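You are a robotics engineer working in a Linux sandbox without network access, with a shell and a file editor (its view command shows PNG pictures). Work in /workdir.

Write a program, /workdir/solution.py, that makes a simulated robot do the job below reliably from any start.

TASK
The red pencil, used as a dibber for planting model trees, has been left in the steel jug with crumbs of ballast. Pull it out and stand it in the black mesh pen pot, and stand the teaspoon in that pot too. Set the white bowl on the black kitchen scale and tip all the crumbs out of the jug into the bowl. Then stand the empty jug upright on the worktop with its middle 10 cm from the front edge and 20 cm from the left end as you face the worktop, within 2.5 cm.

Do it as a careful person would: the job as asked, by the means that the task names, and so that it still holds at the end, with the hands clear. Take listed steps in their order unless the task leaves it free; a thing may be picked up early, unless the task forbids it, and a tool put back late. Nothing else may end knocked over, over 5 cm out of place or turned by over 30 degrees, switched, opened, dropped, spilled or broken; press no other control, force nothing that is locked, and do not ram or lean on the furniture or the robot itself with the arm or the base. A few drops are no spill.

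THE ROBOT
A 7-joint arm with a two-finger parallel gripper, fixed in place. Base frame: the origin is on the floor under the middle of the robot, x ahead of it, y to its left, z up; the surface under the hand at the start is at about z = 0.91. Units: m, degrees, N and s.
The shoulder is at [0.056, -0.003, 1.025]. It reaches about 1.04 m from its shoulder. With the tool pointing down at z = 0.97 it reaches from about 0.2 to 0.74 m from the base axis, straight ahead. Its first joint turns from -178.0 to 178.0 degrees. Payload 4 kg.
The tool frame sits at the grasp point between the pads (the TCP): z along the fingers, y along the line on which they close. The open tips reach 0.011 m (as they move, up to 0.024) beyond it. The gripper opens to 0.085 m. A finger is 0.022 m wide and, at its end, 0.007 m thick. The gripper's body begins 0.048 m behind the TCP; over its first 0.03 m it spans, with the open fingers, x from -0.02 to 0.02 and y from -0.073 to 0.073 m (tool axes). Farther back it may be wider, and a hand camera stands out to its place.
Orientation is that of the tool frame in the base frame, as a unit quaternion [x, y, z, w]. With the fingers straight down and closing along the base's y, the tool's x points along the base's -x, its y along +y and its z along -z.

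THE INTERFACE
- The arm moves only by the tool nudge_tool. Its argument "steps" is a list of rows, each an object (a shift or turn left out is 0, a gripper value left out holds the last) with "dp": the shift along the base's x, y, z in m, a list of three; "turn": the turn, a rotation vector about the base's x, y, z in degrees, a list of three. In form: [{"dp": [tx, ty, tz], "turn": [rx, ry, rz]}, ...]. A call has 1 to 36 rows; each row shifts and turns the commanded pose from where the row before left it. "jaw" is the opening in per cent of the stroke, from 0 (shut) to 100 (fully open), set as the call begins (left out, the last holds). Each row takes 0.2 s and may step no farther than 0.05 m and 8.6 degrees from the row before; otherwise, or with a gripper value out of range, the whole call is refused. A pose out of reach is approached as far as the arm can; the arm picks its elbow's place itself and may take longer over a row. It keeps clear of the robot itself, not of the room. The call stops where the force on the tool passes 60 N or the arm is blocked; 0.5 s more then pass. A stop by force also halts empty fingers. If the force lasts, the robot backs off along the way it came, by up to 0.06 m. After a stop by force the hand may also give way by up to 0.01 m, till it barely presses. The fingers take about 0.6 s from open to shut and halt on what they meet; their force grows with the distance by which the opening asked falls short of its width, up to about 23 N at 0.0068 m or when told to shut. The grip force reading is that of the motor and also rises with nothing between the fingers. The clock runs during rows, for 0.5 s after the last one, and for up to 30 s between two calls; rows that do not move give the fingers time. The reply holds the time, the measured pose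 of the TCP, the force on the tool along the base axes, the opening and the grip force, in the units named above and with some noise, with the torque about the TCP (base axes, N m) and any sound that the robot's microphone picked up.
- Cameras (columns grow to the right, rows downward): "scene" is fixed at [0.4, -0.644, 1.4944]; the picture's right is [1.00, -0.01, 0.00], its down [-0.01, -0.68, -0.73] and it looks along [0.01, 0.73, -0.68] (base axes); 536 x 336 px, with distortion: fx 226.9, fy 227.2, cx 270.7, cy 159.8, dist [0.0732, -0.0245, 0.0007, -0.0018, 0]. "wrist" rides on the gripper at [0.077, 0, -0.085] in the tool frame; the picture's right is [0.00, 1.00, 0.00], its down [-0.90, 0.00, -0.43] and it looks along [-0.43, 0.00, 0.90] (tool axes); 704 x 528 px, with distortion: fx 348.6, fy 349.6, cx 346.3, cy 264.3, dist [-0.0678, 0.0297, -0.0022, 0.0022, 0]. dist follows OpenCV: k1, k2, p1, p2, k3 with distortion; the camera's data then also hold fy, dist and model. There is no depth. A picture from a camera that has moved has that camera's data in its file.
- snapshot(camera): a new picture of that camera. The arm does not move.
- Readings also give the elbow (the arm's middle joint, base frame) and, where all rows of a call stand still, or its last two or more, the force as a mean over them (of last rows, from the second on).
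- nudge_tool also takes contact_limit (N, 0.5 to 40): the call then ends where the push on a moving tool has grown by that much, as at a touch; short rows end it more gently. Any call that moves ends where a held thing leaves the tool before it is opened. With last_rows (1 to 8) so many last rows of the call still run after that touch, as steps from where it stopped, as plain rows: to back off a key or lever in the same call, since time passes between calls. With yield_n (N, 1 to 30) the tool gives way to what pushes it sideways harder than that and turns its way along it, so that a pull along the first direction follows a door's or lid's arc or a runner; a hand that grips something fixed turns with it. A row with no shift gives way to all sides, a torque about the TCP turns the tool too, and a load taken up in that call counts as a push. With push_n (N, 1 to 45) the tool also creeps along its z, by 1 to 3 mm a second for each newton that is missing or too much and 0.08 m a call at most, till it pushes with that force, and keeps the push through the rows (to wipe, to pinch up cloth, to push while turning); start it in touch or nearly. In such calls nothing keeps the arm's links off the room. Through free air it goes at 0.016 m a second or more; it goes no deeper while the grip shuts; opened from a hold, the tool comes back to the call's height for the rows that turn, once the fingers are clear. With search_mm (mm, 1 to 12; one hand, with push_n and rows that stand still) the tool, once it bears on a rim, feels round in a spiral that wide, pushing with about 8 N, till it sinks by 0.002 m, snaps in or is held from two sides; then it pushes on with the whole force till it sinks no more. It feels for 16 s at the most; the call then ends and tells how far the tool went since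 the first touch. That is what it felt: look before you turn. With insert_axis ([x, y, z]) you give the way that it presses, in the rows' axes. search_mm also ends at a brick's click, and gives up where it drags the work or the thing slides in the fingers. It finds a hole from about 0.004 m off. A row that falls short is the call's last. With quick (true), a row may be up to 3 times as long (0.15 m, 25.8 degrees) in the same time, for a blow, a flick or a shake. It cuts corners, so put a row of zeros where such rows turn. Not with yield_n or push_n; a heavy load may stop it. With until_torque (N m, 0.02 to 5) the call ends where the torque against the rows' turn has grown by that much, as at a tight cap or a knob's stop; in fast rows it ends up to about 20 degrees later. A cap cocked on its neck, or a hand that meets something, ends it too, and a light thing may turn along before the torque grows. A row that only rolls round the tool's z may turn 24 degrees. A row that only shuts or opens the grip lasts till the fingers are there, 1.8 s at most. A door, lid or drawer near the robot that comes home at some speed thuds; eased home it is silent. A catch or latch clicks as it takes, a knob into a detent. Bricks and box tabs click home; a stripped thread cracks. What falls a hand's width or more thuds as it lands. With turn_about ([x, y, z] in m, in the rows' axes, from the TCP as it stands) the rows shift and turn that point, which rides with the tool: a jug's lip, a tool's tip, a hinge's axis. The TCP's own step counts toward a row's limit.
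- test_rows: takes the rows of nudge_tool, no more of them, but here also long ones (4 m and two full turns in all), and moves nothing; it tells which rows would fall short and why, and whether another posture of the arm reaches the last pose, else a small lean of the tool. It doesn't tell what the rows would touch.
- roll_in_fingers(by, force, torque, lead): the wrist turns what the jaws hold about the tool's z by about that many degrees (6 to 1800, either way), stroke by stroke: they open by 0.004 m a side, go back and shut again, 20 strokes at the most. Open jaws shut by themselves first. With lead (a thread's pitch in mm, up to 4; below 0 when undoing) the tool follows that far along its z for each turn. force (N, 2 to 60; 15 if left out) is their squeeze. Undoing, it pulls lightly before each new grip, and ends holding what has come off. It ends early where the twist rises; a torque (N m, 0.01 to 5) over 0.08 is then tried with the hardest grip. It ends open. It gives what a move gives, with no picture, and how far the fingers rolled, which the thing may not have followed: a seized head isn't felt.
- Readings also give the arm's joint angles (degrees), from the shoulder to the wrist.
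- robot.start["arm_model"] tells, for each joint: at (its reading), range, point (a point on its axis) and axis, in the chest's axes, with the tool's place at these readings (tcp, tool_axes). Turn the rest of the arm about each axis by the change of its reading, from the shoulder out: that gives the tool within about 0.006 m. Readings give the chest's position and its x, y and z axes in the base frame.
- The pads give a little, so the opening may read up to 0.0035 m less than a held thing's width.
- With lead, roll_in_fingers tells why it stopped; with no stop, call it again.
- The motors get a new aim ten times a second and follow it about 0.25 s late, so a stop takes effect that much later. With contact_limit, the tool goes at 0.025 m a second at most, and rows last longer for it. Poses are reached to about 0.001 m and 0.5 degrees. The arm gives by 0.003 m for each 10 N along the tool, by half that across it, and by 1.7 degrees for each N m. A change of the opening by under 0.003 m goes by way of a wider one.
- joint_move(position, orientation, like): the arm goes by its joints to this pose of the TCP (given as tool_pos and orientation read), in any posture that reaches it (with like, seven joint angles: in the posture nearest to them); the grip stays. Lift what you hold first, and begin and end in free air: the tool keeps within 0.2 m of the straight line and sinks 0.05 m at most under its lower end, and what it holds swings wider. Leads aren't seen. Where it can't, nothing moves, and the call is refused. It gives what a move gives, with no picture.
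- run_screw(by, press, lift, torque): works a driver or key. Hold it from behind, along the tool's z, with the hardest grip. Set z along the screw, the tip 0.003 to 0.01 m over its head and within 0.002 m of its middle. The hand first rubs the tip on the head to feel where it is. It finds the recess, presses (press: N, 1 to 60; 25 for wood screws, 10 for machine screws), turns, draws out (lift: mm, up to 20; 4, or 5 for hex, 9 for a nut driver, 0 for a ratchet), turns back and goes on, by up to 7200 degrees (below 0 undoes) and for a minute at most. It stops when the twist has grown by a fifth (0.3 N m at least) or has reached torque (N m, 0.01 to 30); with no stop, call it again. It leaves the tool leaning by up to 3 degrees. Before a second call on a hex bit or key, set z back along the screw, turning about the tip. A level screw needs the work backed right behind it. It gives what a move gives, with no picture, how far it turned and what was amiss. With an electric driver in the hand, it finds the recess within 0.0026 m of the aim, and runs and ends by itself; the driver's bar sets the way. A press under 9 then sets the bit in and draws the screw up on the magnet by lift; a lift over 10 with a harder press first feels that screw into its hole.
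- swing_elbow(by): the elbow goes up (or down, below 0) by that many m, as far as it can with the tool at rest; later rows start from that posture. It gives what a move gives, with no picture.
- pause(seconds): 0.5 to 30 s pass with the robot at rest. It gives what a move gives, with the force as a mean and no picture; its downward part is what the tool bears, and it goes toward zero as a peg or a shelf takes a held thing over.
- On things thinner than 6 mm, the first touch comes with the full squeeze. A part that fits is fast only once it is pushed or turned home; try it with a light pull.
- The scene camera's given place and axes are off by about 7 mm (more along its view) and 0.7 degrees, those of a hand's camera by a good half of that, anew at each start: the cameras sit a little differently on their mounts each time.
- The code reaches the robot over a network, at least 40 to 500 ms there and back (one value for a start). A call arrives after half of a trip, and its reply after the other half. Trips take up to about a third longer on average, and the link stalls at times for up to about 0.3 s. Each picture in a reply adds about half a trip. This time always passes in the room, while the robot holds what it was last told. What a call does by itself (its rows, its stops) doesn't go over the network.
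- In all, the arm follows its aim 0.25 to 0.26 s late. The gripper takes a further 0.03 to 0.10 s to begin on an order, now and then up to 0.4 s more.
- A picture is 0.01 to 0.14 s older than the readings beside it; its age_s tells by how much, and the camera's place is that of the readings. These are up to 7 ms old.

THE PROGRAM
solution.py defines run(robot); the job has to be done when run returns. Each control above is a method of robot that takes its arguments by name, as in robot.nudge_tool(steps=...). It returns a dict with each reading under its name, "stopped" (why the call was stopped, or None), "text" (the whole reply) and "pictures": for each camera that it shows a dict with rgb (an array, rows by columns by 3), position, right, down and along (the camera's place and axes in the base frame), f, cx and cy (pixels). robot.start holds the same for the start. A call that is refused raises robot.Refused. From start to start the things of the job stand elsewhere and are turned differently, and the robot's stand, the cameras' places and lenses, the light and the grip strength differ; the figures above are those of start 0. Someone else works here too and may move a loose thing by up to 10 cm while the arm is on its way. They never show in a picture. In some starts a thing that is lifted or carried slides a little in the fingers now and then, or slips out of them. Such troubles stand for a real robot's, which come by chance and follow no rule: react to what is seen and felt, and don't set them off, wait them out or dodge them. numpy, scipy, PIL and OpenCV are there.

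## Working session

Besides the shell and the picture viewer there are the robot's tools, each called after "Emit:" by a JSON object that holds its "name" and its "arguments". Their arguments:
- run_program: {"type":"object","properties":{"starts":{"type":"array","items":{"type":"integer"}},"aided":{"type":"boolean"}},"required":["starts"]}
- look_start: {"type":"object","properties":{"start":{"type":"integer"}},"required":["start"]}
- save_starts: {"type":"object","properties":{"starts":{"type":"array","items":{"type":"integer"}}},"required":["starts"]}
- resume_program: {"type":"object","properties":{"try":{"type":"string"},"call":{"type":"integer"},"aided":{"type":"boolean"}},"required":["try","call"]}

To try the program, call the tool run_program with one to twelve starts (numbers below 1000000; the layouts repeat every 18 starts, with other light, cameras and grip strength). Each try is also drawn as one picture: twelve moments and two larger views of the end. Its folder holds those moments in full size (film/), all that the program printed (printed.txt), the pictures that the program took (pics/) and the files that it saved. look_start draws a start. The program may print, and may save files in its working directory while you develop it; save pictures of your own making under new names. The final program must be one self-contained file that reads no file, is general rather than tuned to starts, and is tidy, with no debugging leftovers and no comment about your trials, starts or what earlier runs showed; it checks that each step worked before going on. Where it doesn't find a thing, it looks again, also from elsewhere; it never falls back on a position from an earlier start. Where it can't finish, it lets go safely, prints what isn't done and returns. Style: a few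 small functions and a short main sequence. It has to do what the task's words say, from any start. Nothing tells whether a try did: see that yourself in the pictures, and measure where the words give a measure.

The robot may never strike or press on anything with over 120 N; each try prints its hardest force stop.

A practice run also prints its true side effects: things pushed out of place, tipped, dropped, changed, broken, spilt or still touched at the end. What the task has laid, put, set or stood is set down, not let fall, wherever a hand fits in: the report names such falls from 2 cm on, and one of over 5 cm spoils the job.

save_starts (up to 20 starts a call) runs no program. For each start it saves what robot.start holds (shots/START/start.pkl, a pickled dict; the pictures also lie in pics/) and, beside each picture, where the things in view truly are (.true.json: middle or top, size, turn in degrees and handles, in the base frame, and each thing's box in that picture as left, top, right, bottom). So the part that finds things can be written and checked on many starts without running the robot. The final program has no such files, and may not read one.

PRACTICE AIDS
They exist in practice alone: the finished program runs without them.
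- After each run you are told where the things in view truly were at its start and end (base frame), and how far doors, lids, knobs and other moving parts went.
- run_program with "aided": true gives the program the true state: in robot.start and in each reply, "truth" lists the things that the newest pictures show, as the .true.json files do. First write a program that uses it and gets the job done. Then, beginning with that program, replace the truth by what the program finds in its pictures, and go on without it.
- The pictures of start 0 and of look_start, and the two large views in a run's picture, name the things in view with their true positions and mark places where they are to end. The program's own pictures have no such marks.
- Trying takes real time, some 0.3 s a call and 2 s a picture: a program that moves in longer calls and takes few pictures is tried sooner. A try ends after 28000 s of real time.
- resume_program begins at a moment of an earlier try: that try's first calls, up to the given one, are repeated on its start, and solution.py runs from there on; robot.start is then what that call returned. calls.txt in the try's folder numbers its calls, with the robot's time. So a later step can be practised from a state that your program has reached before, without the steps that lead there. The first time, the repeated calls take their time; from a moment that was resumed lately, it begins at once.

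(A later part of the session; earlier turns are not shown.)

View /tmp/m_scene0.png

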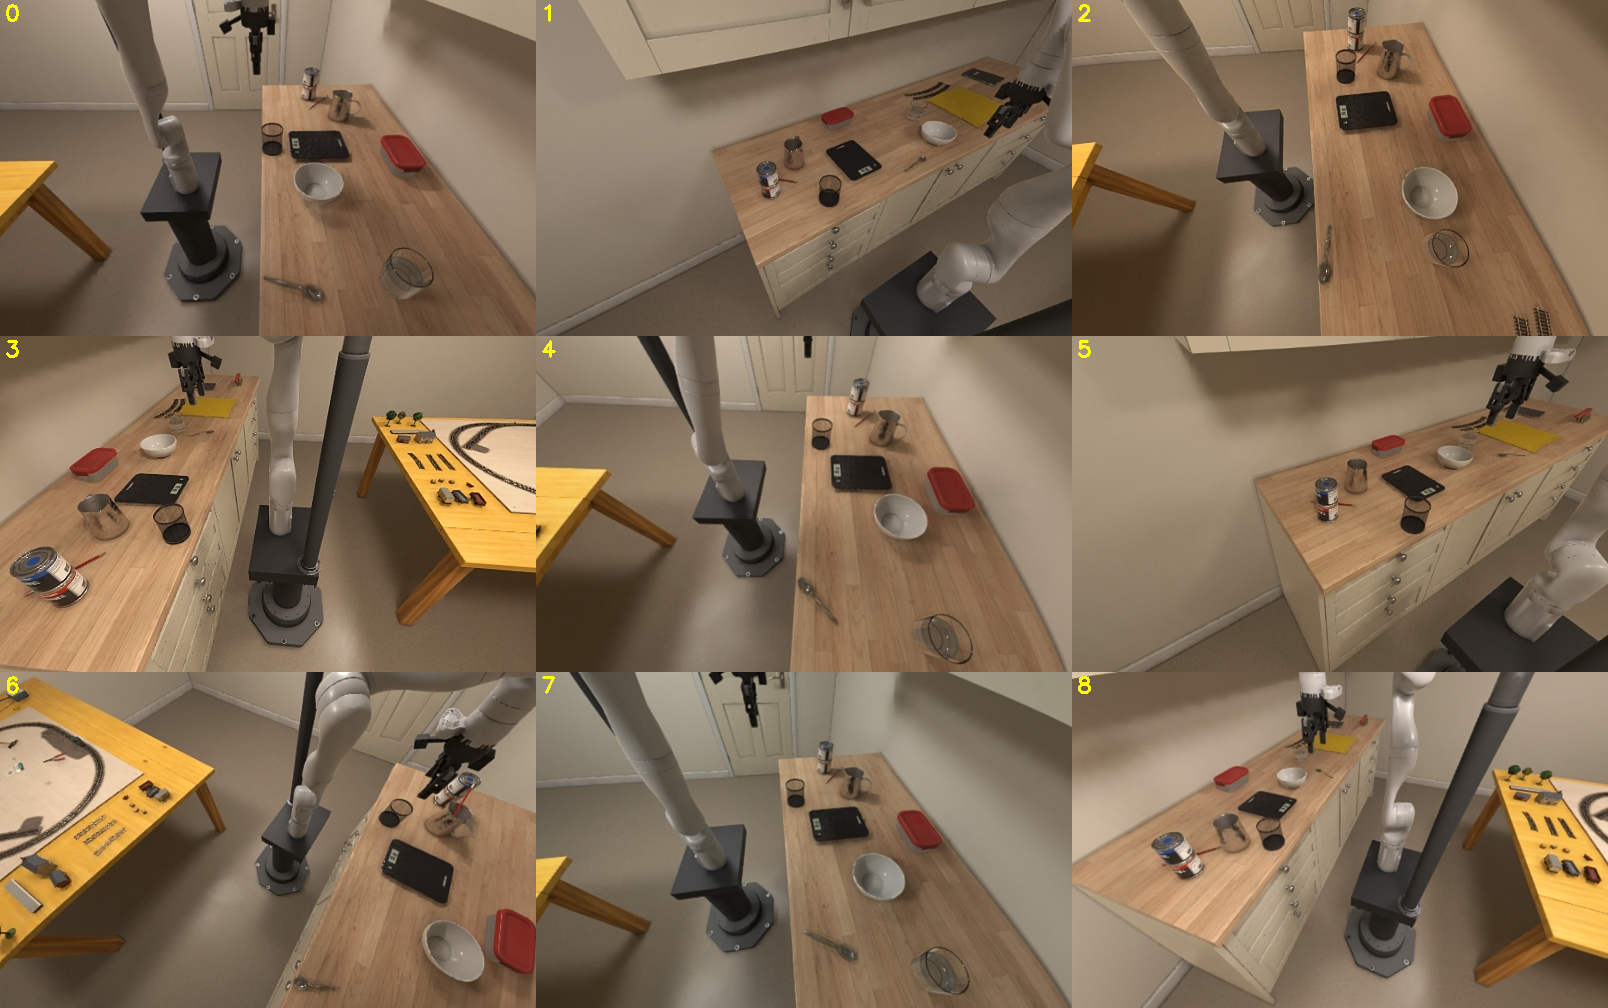

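View /tmp/m_wrist0.png

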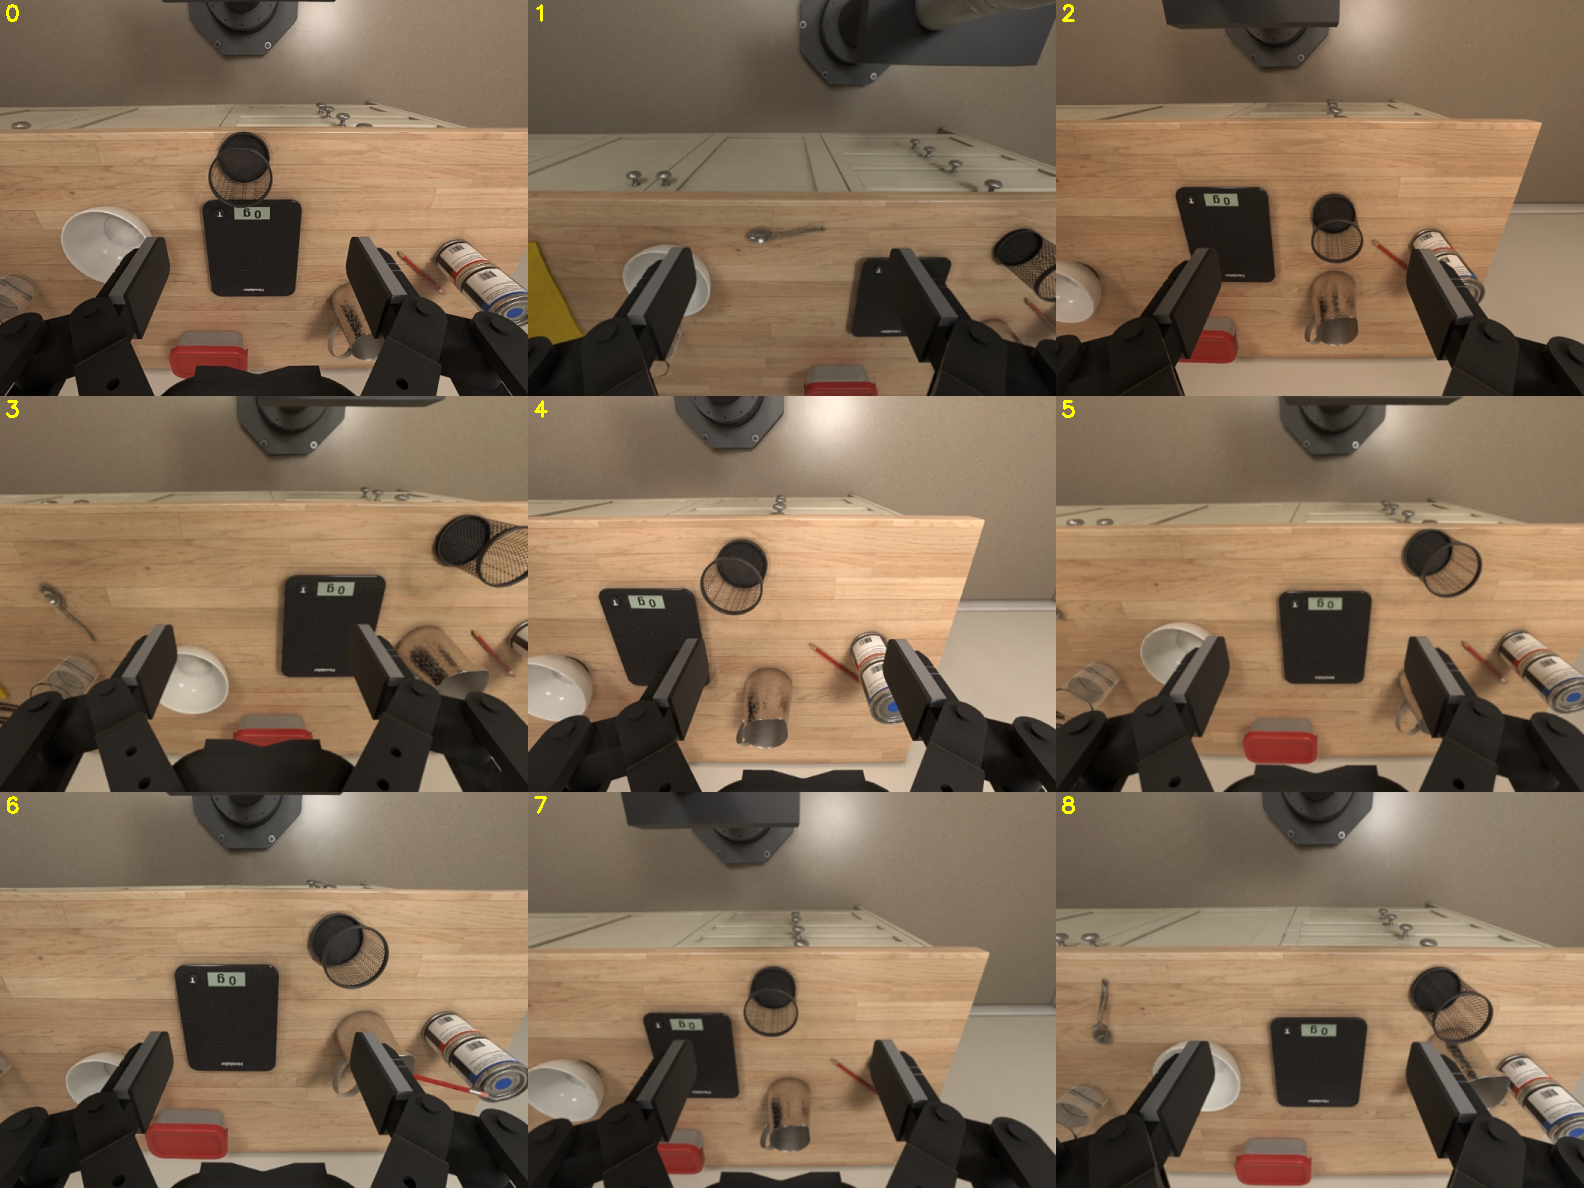

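View /tmp/m_wrist1.png

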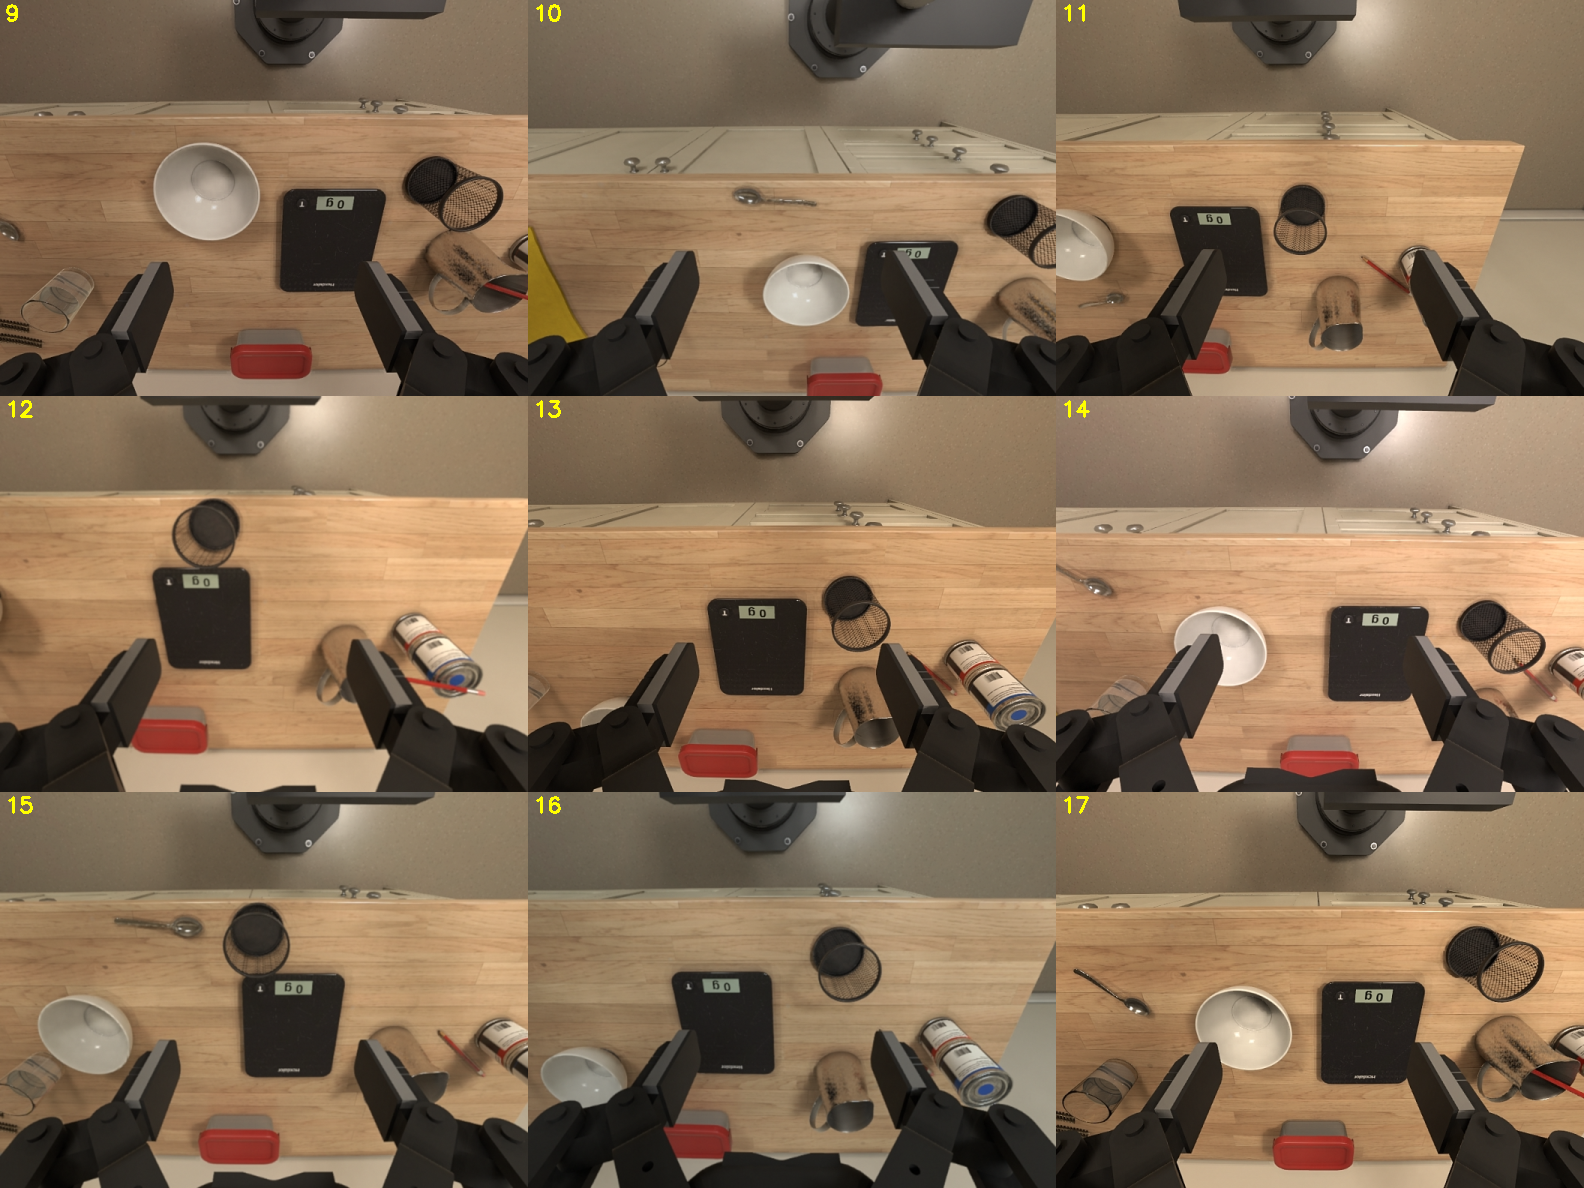

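```bash
cd /workdir; cat > base.py <<'E'
import numpy as np, cv2, pickle, time
from scipy.spatial.transform import Rotation as Rot
def pose(r): return np.array(r['tool_pos']), Rot.from_quat(r['orientation']).as_matrix()
def unit(v): v=np.asarray(v,float); return v/np.linalg.norm(v)
def frame(z,xh):
    z=unit(z); y=unit(np.cross(z,xh)); return np.column_stack([np.cross(y,z),y,z])
def rows(p0,R0,p1,R1,step=0.04,ang=8.0):
    rv=Rot.from_matrix(R1@R0.T).as_rotvec(degrees=True); d=np.asarray(p1)-p0
    n=max(1,int(np.ceil(max(np.linalg.norm(d)/step,np.linalg.norm(rv)/ang))))
    return [{'dp':(d/n).tolist(),'turn':(rv/n).tolist()}]*n
class A:
    def __init__(s,robot): s.robot=robot; s.r=robot.start
    def go(s,p,R=None,step=0.04,ang=8.0,**kw):
        p0,R0=pose(s.r); R=R0 if R is None else R
        rr=rows(p0,R0,p,R,step,ang)
        for i in range(0,len(rr),36):
            s.r=s.robot.nudge_tool(steps=rr[i:i+36],**kw)
            if s.r['stopped']: print('STOP',s.r['stopped']); break
        return s.r
    def snap(s,c='wrist'):
        r=s.robot.snapshot(camera=c); return r
def truth(r,n):
    for t in r['truth']:
        if t['name']==n: return t
CAMP=np.array([0.077,0,-0.085]); CAMZ=unit([-0.43,0,0.9]); CAMD=unit([-0.9,0,-0.43])
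def look_pose(cam,target,up):
    a=unit(np.asarray(target)-cam); rgt=unit(np.cross(-np.asarray(up,float),a)); d=np.cross(a,rgt)
    R=np.column_stack([rgt,d,a])@np.column_stack([[0,1,0],CAMD,CAMZ]).T
    u,_,vt=np.linalg.svd(R); R=u@vt
    return np.asarray(cam)-R@CAMP,R
E
cat base.py > solution.py; cat >> solution.py <<'E'
def run(robot):
    a=A(robot); r=robot.start
    print([ (k) for k in r]); print(r['truth'])
    t=time.time()
    r=a.go([0.45,0.1,1.2]); print(r['text']); print(list(r), list(r['pictures']), time.time()-t)
    r=a.snap(); print(r['text']); print(list(r), list(r['pictures']), time.time()-t)
    J=np.array(truth(r,'ballast jug')['centre'])
    p0,R0=pose(a.r)
    print(robot.test_rows(steps=[{'dp':[0.1,0,0]},{'dp':[0.3,0,-0.1]}]))
    print(robot.pause(seconds=1))
    for cam,tg,up in [(J+[-0.02,0,0.30],J+[0.02,0,0],[-1,0,0]),(J+[-0.05,0,0.27],J+[0.06,0,0],[-1,0,0]),(J+[-0.17,-0.12,0.22],J+[0.06,0.04,0],[-1,0,0])]:
        p,R=look_pose(cam,tg,up); r=a.go(p,R); print(p,r['text']); a.snap()
    a.snap('scene')
    # camera on top, side views
    a.go([0.45,0.0,1.25],frame([0,0,-1],[0,-1,0]))
    a.go([0.45,0.0,1.25],frame([0.3,0,-1],[1,0,0]))
    print(a.r['text'])
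    a.snap()
    for b,el in [(50,35),(50,10),(20,15)]:
        u=np.array([np.cos(np.radians(b)),np.sin(np.radians(b)),0])
        z=u*np.cos(np.radians(el))-np.array([0,0,1])*np.sin(np.radians(el))
        r=a.go(J-0.17*u+[0,0,0.10],frame(z,[0,0,1])); print(r['text']); a.snap(); a.snap('scene')
E
```

```text
(no output)
```

Emit:
{"name": "run_program", "arguments": {"starts": [4], "aided": true}}

```text
start 4: the program ran to its end; ended at 23 s after 23 calls; force stops 0; side effects: none; picture: runs/003_start4/film.png
truly, at the start (base frame, m): pencil middle [0.667, 0.348, 0.914], turned -131.0 degrees; pen pot middle [0.45, 0.168, 0.959], turned 174.0 degrees; teaspoon middle [0.437, -0.441, 0.917], turned 137.0 degrees; mixing bowl middle [0.681, -0.213, 0.944], turned 63.0 degrees; kitchen scale pan top [0.616, 0.0, 0.928], turned -90.0 degrees; ballast jug middle [0.732, 0.19, 0.968], turned -40.0 degrees; hobby cupboard worktop top [0.688, -0.55, 0.91], turned -90.0 degrees; small enamel tin middle [0.62, 0.398, 1.018], turned 180.0 degrees; small enamel tin middle [0.62, 0.398, 0.946], turned 180.0 degrees; kitchen scale tare button middle [0.512, -0.055, 0.929], slid to -0.0 (shut 0.0, open 0.002); kitchen scale middle [0.598, 0.0, 0.919], turned -90.0 degrees
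truly, at the end (base frame, m): pencil middle [0.667, 0.348, 0.914], turned -131.0 degrees; pen pot middle [0.45, 0.168, 0.959], turned 174.0 degrees; teaspoon middle [0.437, -0.441, 0.917], turned 137.0 degrees; mixing bowl middle [0.681, -0.213, 0.944], turned 63.0 degrees; kitchen scale pan top [0.616, 0.0, 0.928], turned -90.0 degrees; ballast jug middle [0.732, 0.19, 0.968], turned -40.0 degrees; hobby cupboard worktop top [0.688, -0.55, 0.91], turned -90.0 degrees; kitchen scale middle [0.598, 0.0, 0.919], turned -90.0 degrees; small enamel tin middle [0.62, 0.398, 1.018], turned 180.0 degrees; small enamel tin middle [0.62, 0.398, 0.946], turned 180.0 degrees; lid middle [0.868, -0.1, 0.969], turned -90.0 degrees; spares box middle [0.868, -0.1, 0.94], turned -90.0 degrees
truly, parts that move: kitchen scale tare button slides from 0 (shut) to 2 (open) mm: -0 at the start, -0 to -0 on the way, -0 at the end
llow a turn about the tool's z of: [340.0, -10.0]
chest position: [-0.0001, -0.0, 1.0249]
chest axes: [[1.0, 0.0, 0.0], [0.0, 1.0, 0.0], [0.0, 0.0, 1.0]]
[0.65802385 0.10688836 1.13727851] t: 9.1
tool_pos: [0.6568, 0.1067, 1.1357]
orientation: [0.038, 0.944, 0.307, 0.119]
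ft_force: [-0.3, 0.3, 1.0]
moment: [-0.06, 0.02, -0.01]
finger_gap: 0.0853
gripper_force: 0.1
joint angles: [-25.5, 34.2, -36.1, 61.0, -15.3, 72.6, 175.3]
elbow: [0.2686, -0.1037, 1.3762]
joints allow a turn about the tool's z of: [360.0, -40.0]
chest position: [-0.0001, -0.0, 1.0249]
chest axes: [[1.0, 0.0, 0.0], [0.0, 1.0, 0.0], [0.0, 0.0, 1.0]]
t: 12.6
tool_pos: [0.5653, 0.0594, 1.1868]
orientation: [-0.325, 0.924, 0.189, 0.074]
ft_force: [-0.3, -1.3, -0.4]
moment: [0.06, -0.02, 0.01]
finger_gap: 0.0853
gripper_force: 0.1
joint angles: [-28.0, 57.8, -120.1, 46.5, 60.4, 117.6, 175.6]
elbow: [0.3632, -0.1791, 1.2558]
out of reach, approached as far as the arm can: row 1 (row 1: joint 6, 7 at its end (1 is at the shoulder); short by 0.007 m and 7.0 degrees)
joints allow a turn about the tool's z of: [360.0, 0.0]
chest position: [-0.0001, -0.0, 1.0249]
chest axes: [[1.0, 0.0, 0.0], [0.0, 1.0, 0.0], [0.0, 0.0, 1.0]]
t: 17.8
tool_pos: [0.6213, 0.0592, 1.0662]
orientation: [0.804, 0.379, 0.416, -0.195]
ft_force: [-0.3, 0.0, 0.1]
moment: [-0.03, 0.0, 0.01]
finger_gap: 0.0853
gripper_force: 0.1
joint angles: [-63.3, 59.5, -94.4, 99.1, 40.5, 36.7, 23.2]
elbow: [0.213, -0.329, 1.2449]
joints allow a turn about the tool's z of: [280.0, -170.0]
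chest position: [-0.0001, -0.0, 1.0249]
chest axes: [[1.0, 0.0, 0.0], [0.0, 1.0, 0.0], [0.0, 0.0, 1.0]]
t: 20.3
tool_pos: [0.6233, 0.0606, 1.0677]
orientation: [0.694, 0.323, 0.582, -0.274]
ft_force: [-0.2, 0.6, 0.1]
moment: [0.0, 0.03, 0.04]
finger_gap: 0.0853
gripper_force: 0.2
joint angles: [-68.5, 80.2, -96.1, 110.9, 48.9, 13.9, 29.9]
elbow: [0.1977, -0.3905, 1.1043]
joints allow a turn about the tool's z of: [320.0, -170.0]
chest position: [-0.0001, -0.0, 1.0249]
chest axes: [[1.0, 0.0, 0.0], [0.0, 1.0, 0.0], [0.0, 0.0, 1.0]]
t: 22.8
tool_pos: [0.5724, 0.1303, 1.069]
orientation: [0.781, 0.135, 0.601, -0.104]
ft_force: [0.1, 0.1, 0.7]
moment: [0.01, -0.03, -0.01]
finger_gap: 0.0853
gripper_force: 0.1
joint angles: [-36.2, 23.1, -54.6, 140.0, -1.9, -48.7, 20.2]
elbow: [0.1855, -0.1017, 1.4119]
joints allow a turn about the tool's z of: [300.0, -180.0]
chest position: [-0.0001, -0.0, 1.0249]
chest axes: [[1.0, 0.0, 0.0], [0.0, 1.0, 0.0], [0.0, 0.0, 1.0]]
```

```bash
cd /workdir; ls -R runs/003_start4; cat runs/003_start4/calls.txt | cut -c1-200; head -c 6000 runs/003_start4/printed.txt | tail -c 3800
```

```text
runs/003_start4:
calls.txt
film
film.png
pics
printed.txt
solution.py

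runs/003_start4/film:
00_0s.png
01_6s.png
02_6s.png
03_9s.png
04_18s.png
05_18s.png
06_18s.png
07_18s.png
08_21s.png
09_23s.png
10_23s.png
11_23s.png

runs/003_start4/pics:
000_scene.json
000_scene.png
000_wrist.json
000_wrist.png
002_wrist.json
002_wrist.png
007_wrist.json
007_wrist.png
009_wrist.json
009_wrist.png
011_wrist.json
011_wrist.png
012_scene.json
012_scene.png
015_wrist.json
015_wrist.png
018_wrist.json
018_wrist.png
019_scene.json
019_scene.png
021_wrist.json
021_wrist.png
022_scene.json
022_scene.png
024_wrist.json
024_wrist.png
025_scene.json
025_scene.png
1 2.2 s nudge_tool
2 2.3 s snapshot
3 2.5 s test_rows
4 4.1 s pause
5 6.1 s nudge_tool
6 6.2 s snapshot
7 7.1 s nudge_tool
8 7.2 s snapshot
9 9.1 s nudge_tool
10 9.3 s snapshot
11 9.4 s snapshot
12 11.8 s nudge_tool
13 12.6 s nudge_tool
14 12.7 s snapshot
15 17.8 s nudge_tool
16 17.9 s snapshot
17 18.1 s snapshot
18 20.3 s nudge_tool
19 20.5 s snapshot
20 20.7 s snapshot
21 22.8 s nudge_tool
22 22.9 s snapshot
23 23.1 s snapshot
0.0], [0.0, 0.0, 1.0]]
['stopped', 'text', 't', 'tool_pos', 'orientation', 'ft_force', 'moment', 'finger_gap', 'gripper_force', 'joint angles', 'elbow', "joints allow a turn about the tool's z of", 'chest position', 'chest axes', 'truth', 'pictures'] [] 0.9531910419464111
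taken
['stopped', 'text', 'taken', 'truth', 'pictures'] ['wrist'] 1.8427491188049316
{'stopped': None, 'text': 'would fall short: row 2 (row 2: joint 6 at its end (1 is at the shoulder); short by 0.25 m and 1.0 degrees; no clear posture reaches the last pose from here)', 'would fall short': 'row 2 (row 2: joint 6 at its end (1 is at the shoulder); short by 0.25 m and 1.0 degrees; no clear posture reaches the last pose from here)', 'truth': [{'name': 'pencil', 'centre': [0.667, 0.348, 0.914], 'size': [0.172, 0.008, 0.008], 'yaw': -131.0, 'tilt': 112, 'foot_top_z': [0.909, 0.919]}, {'name': 'pen pot', 'centre': [0.45, 0.168, 0.959], 'size': [0.08, 0.08, 0.098], 'yaw': 174.0, 'tilt': 0, 'foot_top_z': [0.91, 1.008]}, {'name': 'teaspoon', 'centre': [0.437, -0.441, 0.917], 'size': [0.14, 0.029, 0.014], 'yaw': 137.0, 'tilt': 0, 'foot_top_z': [0.91, 0.924], 'handles': [[0.451, -0.454, 0.917]]}, {'name': 'mixing bowl', 'centre': [0.681, -0.213, 0.944], 'size': [0.15, 0.148, 0.068], 'yaw': 63.0, 'tilt': 0, 'foot_top_z': [0.91, 0.978]}, {'name': 'kitchen scale pan', 'top': [0.616, 0.0, 0.928], 'size': [0.146, 0.14], 'yaw': -90.0}, {'name': 'ballast jug', 'centre': [0.732, 0.19, 0.968], 'size': [0.14, 0.096, 0.116], 'yaw': -40.0, 'tilt': 0, 'foot_top_z': [0.91, 1.026], 'handles': [[0.784, 0.146, 0.984]]}, {'name': 'hobby cupboard worktop', 'top': [0.688, -0.55, 0.91], 'size': [2.192, 0.596], 'yaw': -90.0}, {'name': 'kitchen scale tare button', 'centre': [0.512, -0.055, 0.929], 'handles': [[0.512, -0.055, 0.931]], 'moves': 'slides', 'axis': [0.0, 0.0, -1.0], 'now': -0.0, 'shut_open': [0.0, 0.002]}, {'name': 'kitchen scale', 'centre': [0.598, 0.0, 0.919], 'size': [0.17, 0.22, 0.018], 'yaw': -90.0, 'tilt': 0, 'foot_top_z': [0.91, 0.928]}, {'name': 'small enamel tin', 'centre': [0.62, 0.398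, 1.018], 'size': [0.074, 0.074, 0.072], 'yaw': 180.0, 'tilt': 0, 'foot_top_z': [0.982, 1.054]}, {'name': 'small enamel tin', 'centre': [0.62, 0.398, 0.946], 'size': [0.074, 0.074, 0.072], 'yaw': 180.0, 'tilt': 0, 'foot_top_z': [0.91, 0.982]}], 'pictures': {}}
{'stopped': None, 'text': 't: 4.1\ntool_pos: [0.4492, 0.1009, 1.1999]\norientation: [0.001, 1.0, 0.0, 0.0]\nft_force: [0.6, -0.6, -0.5]\nmean force: [0.03, 0.21, -0.09]\nmoment: [0.03, -0.03, 0.02]\nfinger_gap: 0.0853\ngripper_force: 0.1\njoint angles: [12.5, 13.4, -2.6, 62.8, 0.6, 103.9, 165.0]\nelbow: [0.1549, 0.016, 1.4332]\nchest position: [-0.0001, -0.0, 1.0249]\nchest axes: [[1.0, 0.0, 0.0], [0.0, 1.0, 0.0], [0.0, 0.0, 1.0]]', 't': 4.1, 'tool_pos': [0.4492, 0.1009, 1.1999], 'orientation': [0.001, 1.0, 0.0, 0.0], 'ft_force': [0.6, -0.6, -0.5], 'mean force': [0.03, 0.21, -0.09], 'moment': [0.03, -0.03, 0.02], 'finger_gap': 0.0853, 'gripper_force': 0.1, 'joint angles': [12.5, 13.4, -2.6, 62.8, 0.6, 103.9, 165.0], 'elbow': [0.1549, 0.016, 1.4332], 'chest position': [-0.0001, -0.0, 1.0249], 'chest axes': [[1.0, 0.0, 0.0], [0.0, 1.0, 0.0], [0.0, 0.0, 1.0]], 'truth': [{'name': 'pencil', 'centre': [0.667, 0.348, 0.914], 'size': [0.172, 0.008, 0.008], 'yaw': -131.0, 'tilt': 112, 'foot_top_z': [0.909, 0.919]}, {'name': 'pen pot', 'centre': [0.45, 0.168, 0.959], 'size': [0.08, 0.08, 0.098], 'yaw': 174.0, 'tilt': 0, 'foot_top_z': [0.91, 1.008]}, {'name': 'teaspoon', 'centre': [0.437, -0.441, 0.917], 'size': [0.14, 0.029, 0.014], 'yaw': 137.0, 'tilt': 0, 'foot_top_z': [0.91, 0.924], 'handles': [[0.451, -0.454, 0.917]]}, {'name': 'mixing bowl', 'centre': [0.681, -0.213, 0.944], 'size': [0.15, 0.148, 0.068], 'yaw': 63.0, 'tilt': 0, 'foot_top_z': 
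```

View /workdir/runs/003_start4/film.png

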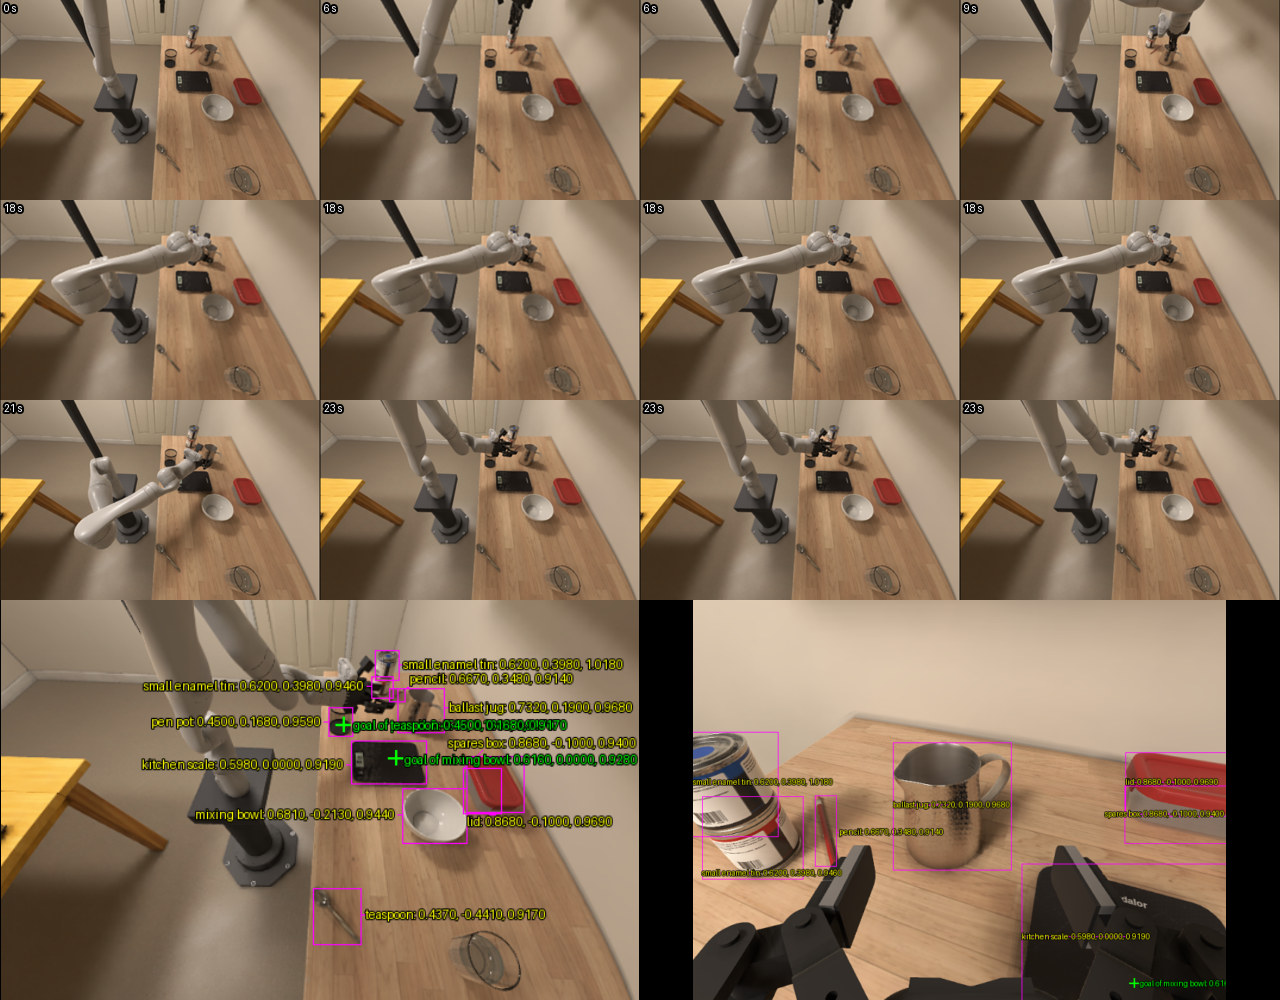

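```bash
cd /workdir; cat > grid.py <<'E'
import sys,cv2,numpy as np
# grid.py out cols scale files[:x0,y0,x1,y1]
out,cols,sc=sys.argv[1],int(sys.argv[2]),float(sys.argv[3])
ims=[]
for f in sys.argv[4:]:
    c=None
    if ':' in f: f,c=f.split(':')
    im=cv2.imread(f)
    if c: x0,y0,x1,y1=map(int,c.split(',')); im=im[y0:y1,x0:x1]
    im=cv2.resize(im,None,fx=sc,fy=sc,interpolation=cv2.INTER_CUBIC if sc>1 else cv2.INTER_AREA)
    cv2.putText(im,'/'.join(f.split('/')[-3::2])[-28:-4],(3,14),0,0.45,(0,255,255),1); ims.append(im)
h=max(i.shape[0] for i in ims); w=max(i.shape[1] for i in ims)
ims=[cv2.copyMakeBorder(i,0,h-i.shape[0],0,w-i.shape[1],0) for i in ims]
while len(ims)%cols: ims.append(np.zeros_like(ims[0]))
cv2.imwrite(out,np.vstack([np.hstack(ims[i:i+cols]) for i in range(0,len(ims),cols)]))
E
P=runs/003_start4/pics; python3 grid.py /tmp/g.png 2 1 $P/007_wrist.png $P/011_wrist.png $P/018_wrist.png $P/021_wrist.png
```

```text
(no output)
```

View /tmp/g.png

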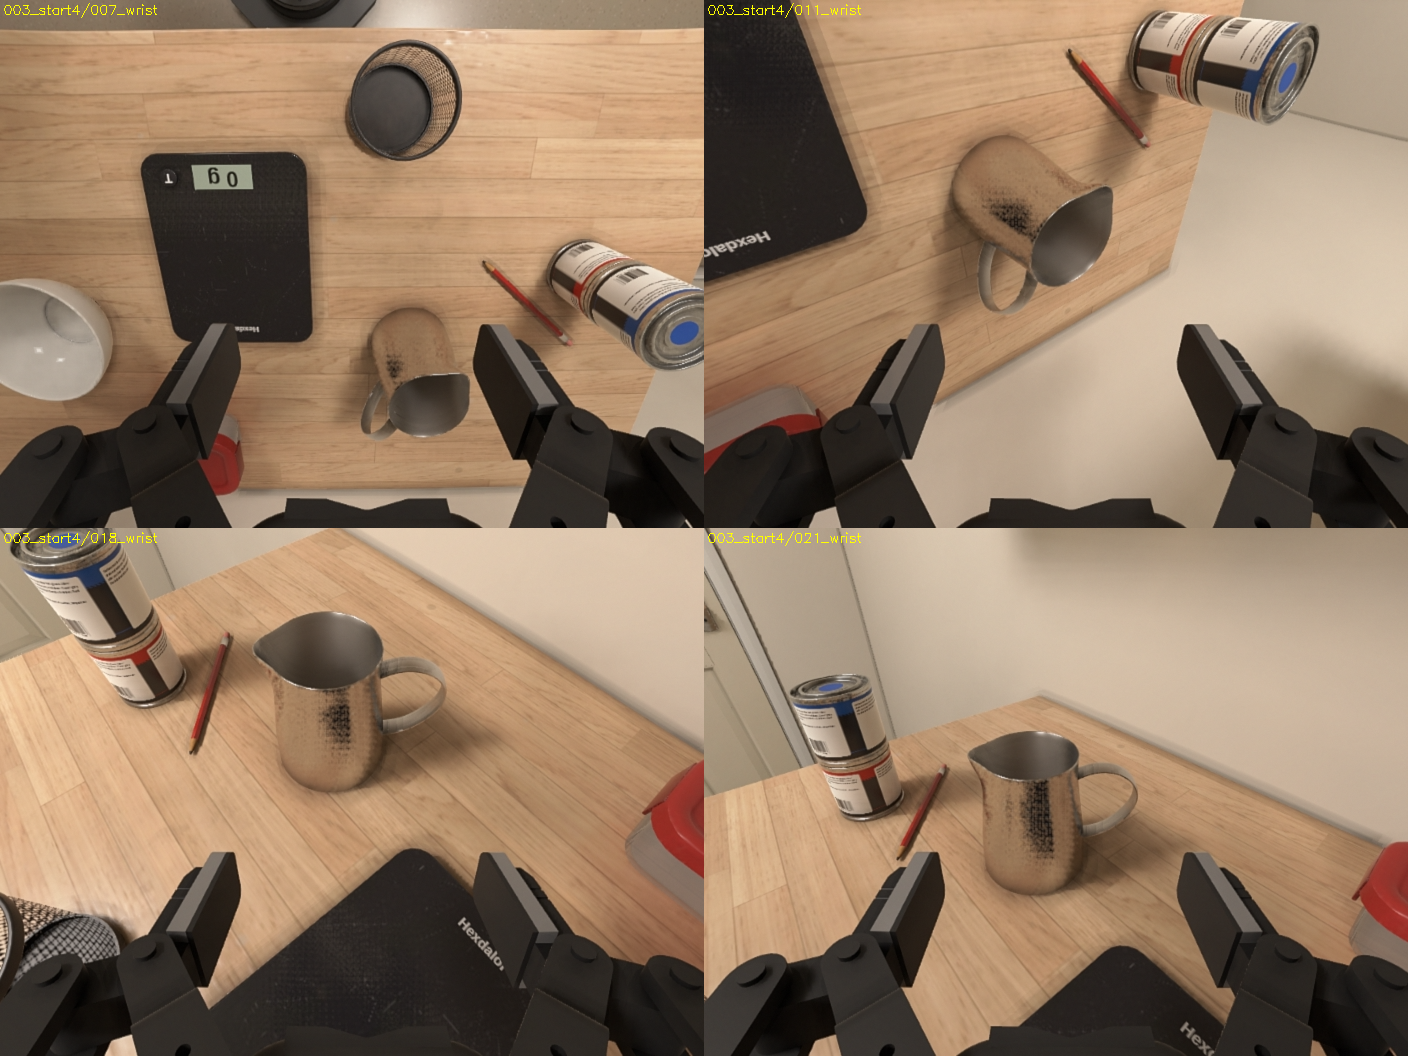

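```bash
cd /workdir; cat > cam.py <<'E'
import numpy as np, cv2, json
def load(path):
    d=json.load(open(path[:-4]+'.json'))
    for k in ('position','right','down','along','dist'): d[k]=np.array(d[k],float)
    d['rgb']=cv2.imread(path)[...,::-1].copy(); return d
def project(p,X):
    d=np.asarray(X)-p['position']; z=d@p['along']; zz=np.maximum(z,1e-3)
    x=d@p['right']/zz; y=d@p['down']/zz; r2=np.minimum(x*x+y*y,3); k1,k2,p1,p2,k3=p['dist']
    g=1+k1*r2+k2*r2*r2
    return np.stack([p['cx']+p['f']*(x*g+2*p1*x*y+p2*(r2+2*x*x)),p['cy']+p['fy']*(y*g+p1*(r2+2*y*y)+2*p2*x*y)],-1)
def ray(p,uv):
    K=np.array([[p['f'],0,p['cx']],[0,p['fy'],p['cy']],[0,0,1]])
    n=cv2.undistortPoints(np.array(uv,float).reshape(-1,1,2),K,p['dist']).reshape(-1,2)
    d=n[:,:1]*p['right']+n[:,1:]*p['down']+p['along']; return d/np.linalg.norm(d,axis=1,keepdims=True)
def plane(p,o,u,v,half,res,grid=0.01):
    t=np.arange(-half,half,res); X=np.asarray(o)+t[None,:,None]*np.asarray(u)+t[:,None,None]*np.asarray(v)
    im=cv2.remap(p['rgb'],project(p,X).astype(np.float32),None,cv2.INTER_CUBIC)[...,::-1].copy()
    if grid:
        ov=im.copy()
        for g in np.arange(-round(half/grid),round(half/grid)+1):
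            i=int(round((g*grid+half)/res)); c=(0,255,0) if g%5==0 else (255,255,0)
            cv2.line(ov,(i,0),(i,len(t)),c,1); cv2.line(ov,(0,i),(len(t),i),c,1)
        im=cv2.addWeighted(im,0.8,ov,0.2,0)
    return im
E
cat > t1.py <<'E'
from cam import *
P='runs/003_start4/pics/%03d_wrist.png'
u=np.array([np.cos(np.radians(-40)),np.sin(np.radians(-40)),0]); v=np.cross(u,[0,0,1])
ims=[plane(load(P%i),[0.732,0.19,1.026],u,v,0.09,0.0004) for i in (7,9,18)]
ims+=[plane(load(P%i),[0.732,0.19,0.968],u,[0,0,-1],0.09,0.0004) for i in (18,21,24)]
cv2.imwrite('/tmp/g.png',np.vstack([np.hstack(ims[:3]),np.hstack(ims[3:])]))
print(load(P%21)['position'])
E
python3 t1.py
```

```text
[0.5787 0.0052 1.1575]
```

View /tmp/g.png

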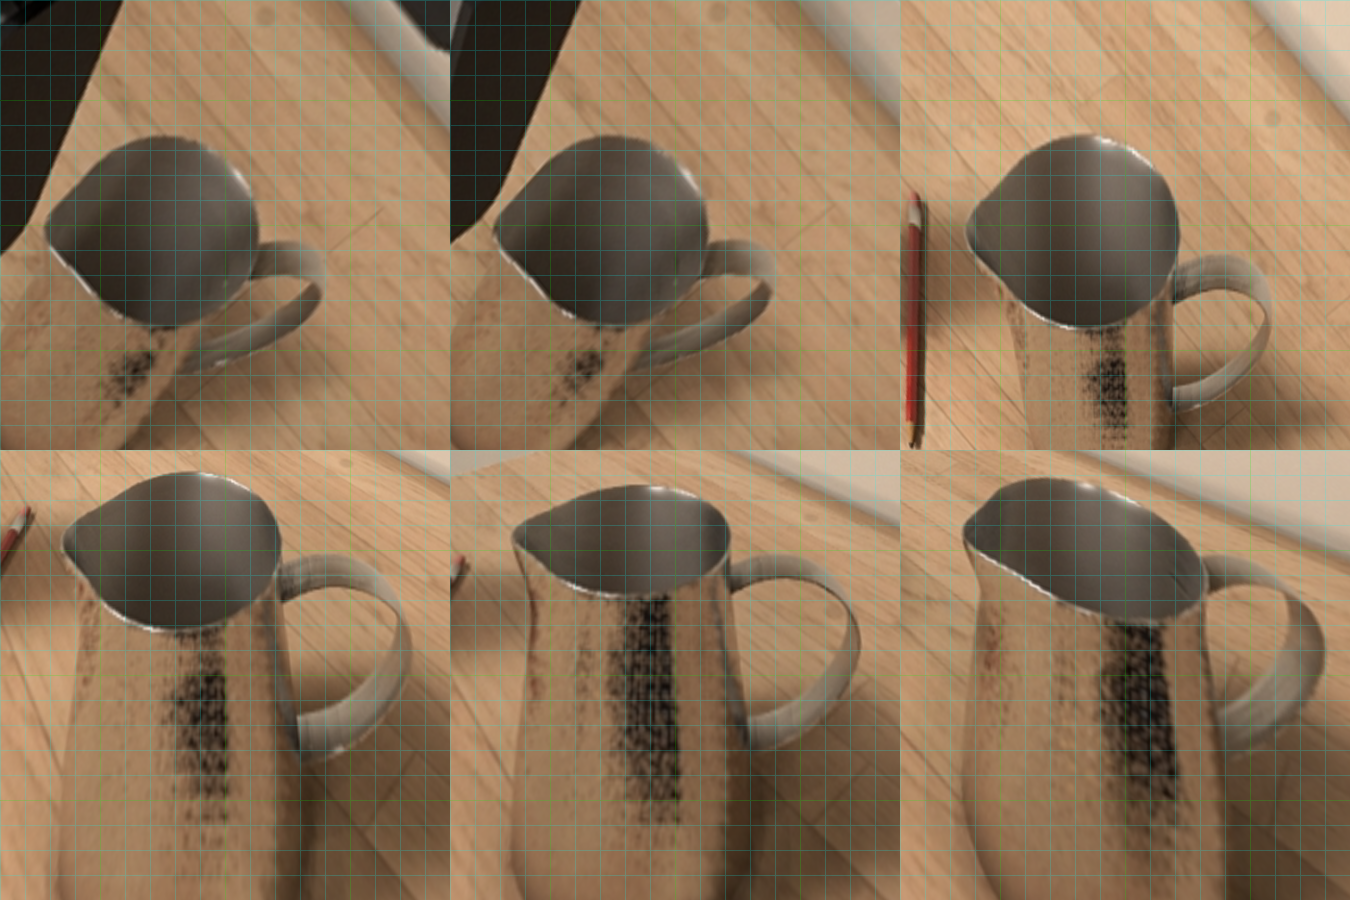

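```bash
cd /workdir; cat > kin.py <<'E'
class Kin:
    def __init__(s,start):
        m=start['arm_model']; o=np.array(start['chest position']); C=np.array(start['chest axes']).T
        s.at=np.radians(m['at']); s.lim=np.radians(m['range'])
        s.pt=np.array(m['point'])@C.T+o; s.ax=np.array([unit(a) for a in m['axis']])@C.T
        s.tcp=C@m['tcp']+o; s.R=Rot.from_matrix(C@np.array(m['tool_axes']).T).as_matrix()
    def fk(s,q):
        q=np.atleast_2d(q); R=np.tile(np.eye(3),(len(q),1,1)); t=np.zeros((len(q),3)); P=[];W=[]
        for j in range(7):
            P.append(R@s.pt[j]+t); W.append(R@s.ax[j])
            R=R@Rot.from_rotvec((q[:,j]-s.at[j])[:,None]*s.ax[j]).as_matrix(); t=P[-1]-R@s.pt[j]
        return R@s.tcp+t,R@s.R,np.stack(P,1),np.stack(W,1)
    def ik(s,p,R,q,n=60,margin=0.1):
        q=np.atleast_2d(q).copy()
        for i in range(n):
            tp,tR,P,W=s.fk(q)
            e=np.hstack([p-tp,0.3*Rot.from_matrix(R@tR.transpose(0,2,1)).as_rotvec()])
            J=np.concatenate([np.cross(W,tp[:,None]-P),0.3*W],2)
            dq=(J@np.linalg.solve(J.transpose(0,2,1)@J+1e-3*np.eye(6),e[...,None]))[...,0]
            q=q+dq/np.maximum(1,np.abs(dq).max(1,keepdims=True)/0.4)
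            q=np.clip((q+np.pi)%(2*np.pi)-np.pi if i<n//2 else q,s.lim[:,0]+margin,s.lim[:,1]-margin)
        return q,np.linalg.norm(e,axis=1),P
    def best(s,p,R,q0):
        rng=np.random.default_rng(0)
        seeds=np.vstack([q0,rng.uniform(s.lim[:,0],s.lim[:,1],(150,7))])
        q,e,P=s.ik(np.asarray(p),R,seeds)
        room=np.minimum(q-s.lim[:,0],s.lim[:,1]-q)[:,[0,1,2,4,5,6]].min(1)
        c=100*e-3*P[:,3,2]+0.05*np.abs(q-q0).sum(1)-0.5*np.minimum(room,0.6)
        i=np.argmin(c); return q[i],e[i]
def jmove(a,K,p,R):
    q,e=K.best(p,R,np.radians(a.r['joint angles']))
    try:
        a.r=a.robot.joint_move(position=list(map(float,p)),orientation=Rot.from_matrix(R).as_quat().tolist(),like=np.degrees(q).tolist())
    except a.robot.Refused as x: print('refused',x); return False
    print('jm',np.round(p,3),round(e,4),np.degrees(q).round(),a.r['joint angles'],a.r['t'],a.r['stopped'],a.r['elbow']); return True
def hdir(b): return np.array([np.cos(np.radians(b)),np.sin(np.radians(b)),0])
UP=np.array([0,0,1.])
def tilted(b,beta): return hdir(b)*np.sin(np.radians(beta))-UP*np.cos(np.radians(beta))
E
cat base.py kin.py > solution.py; cat >> solution.py <<'E'
def run(robot):
    a=A(robot); r=robot.start; K=Kin(r)
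    J=np.array(truth(r,'ballast jug')['centre'])-0.021*hdir(-40)
    S=np.array(truth(r,'teaspoon')['centre']); B=np.array(truth(r,'mixing bowl')['centre'])
    # into the jug, camera on top
    R=frame(tilted(20,25),hdir(20)); jmove(a,K,J+[0,0,0.22]-R@CAMP,R); a.snap()
    # hand before the scene camera
    sc=r['pictures']['scene']; c=sc['position']+0.30*sc['along']
    for xh,jaw in ((sc['down'],100),(sc['along'],100),(sc['along'],30),(-sc['along'],0)):
        R=frame(sc['right'],xh)
        if jmove(a,K,c+0.12*sc['right'],R):
            a.r=robot.nudge_tool(steps=[{}]*4,jaw=jaw); print(a.r['tool_pos'],a.r['orientation'],a.r['finger_gap']); a.snap('scene'); a.snap()
    a.r=robot.nudge_tool(steps=[{}]*4,jaw=100)
    R=frame(tilted(-45,25),hdir(-45)); jmove(a,K,S+[0,0,0.17]-R@CAMP,R); a.snap()
    R=frame(tilted(-135,0),hdir(45)); jmove(a,K,S+0.2*hdir(47)+[0,0,0.14]-R@CAMP,R); a.snap()
    R=frame(tilted(-20,60),UP); jmove(a,K,B-0.2*hdir(-20)+[0,0,0.15]-R@CAMP,R); a.snap()
    R=frame(tilted(20,100),UP); jmove(a,K,[0.6,0.2,1.25],R); a.snap()
    R=frame(tilted(20,100),UP); jmove(a,K,[0.6,0.1,1.15],R); a.snap()
E
```

```text
(no output)
```

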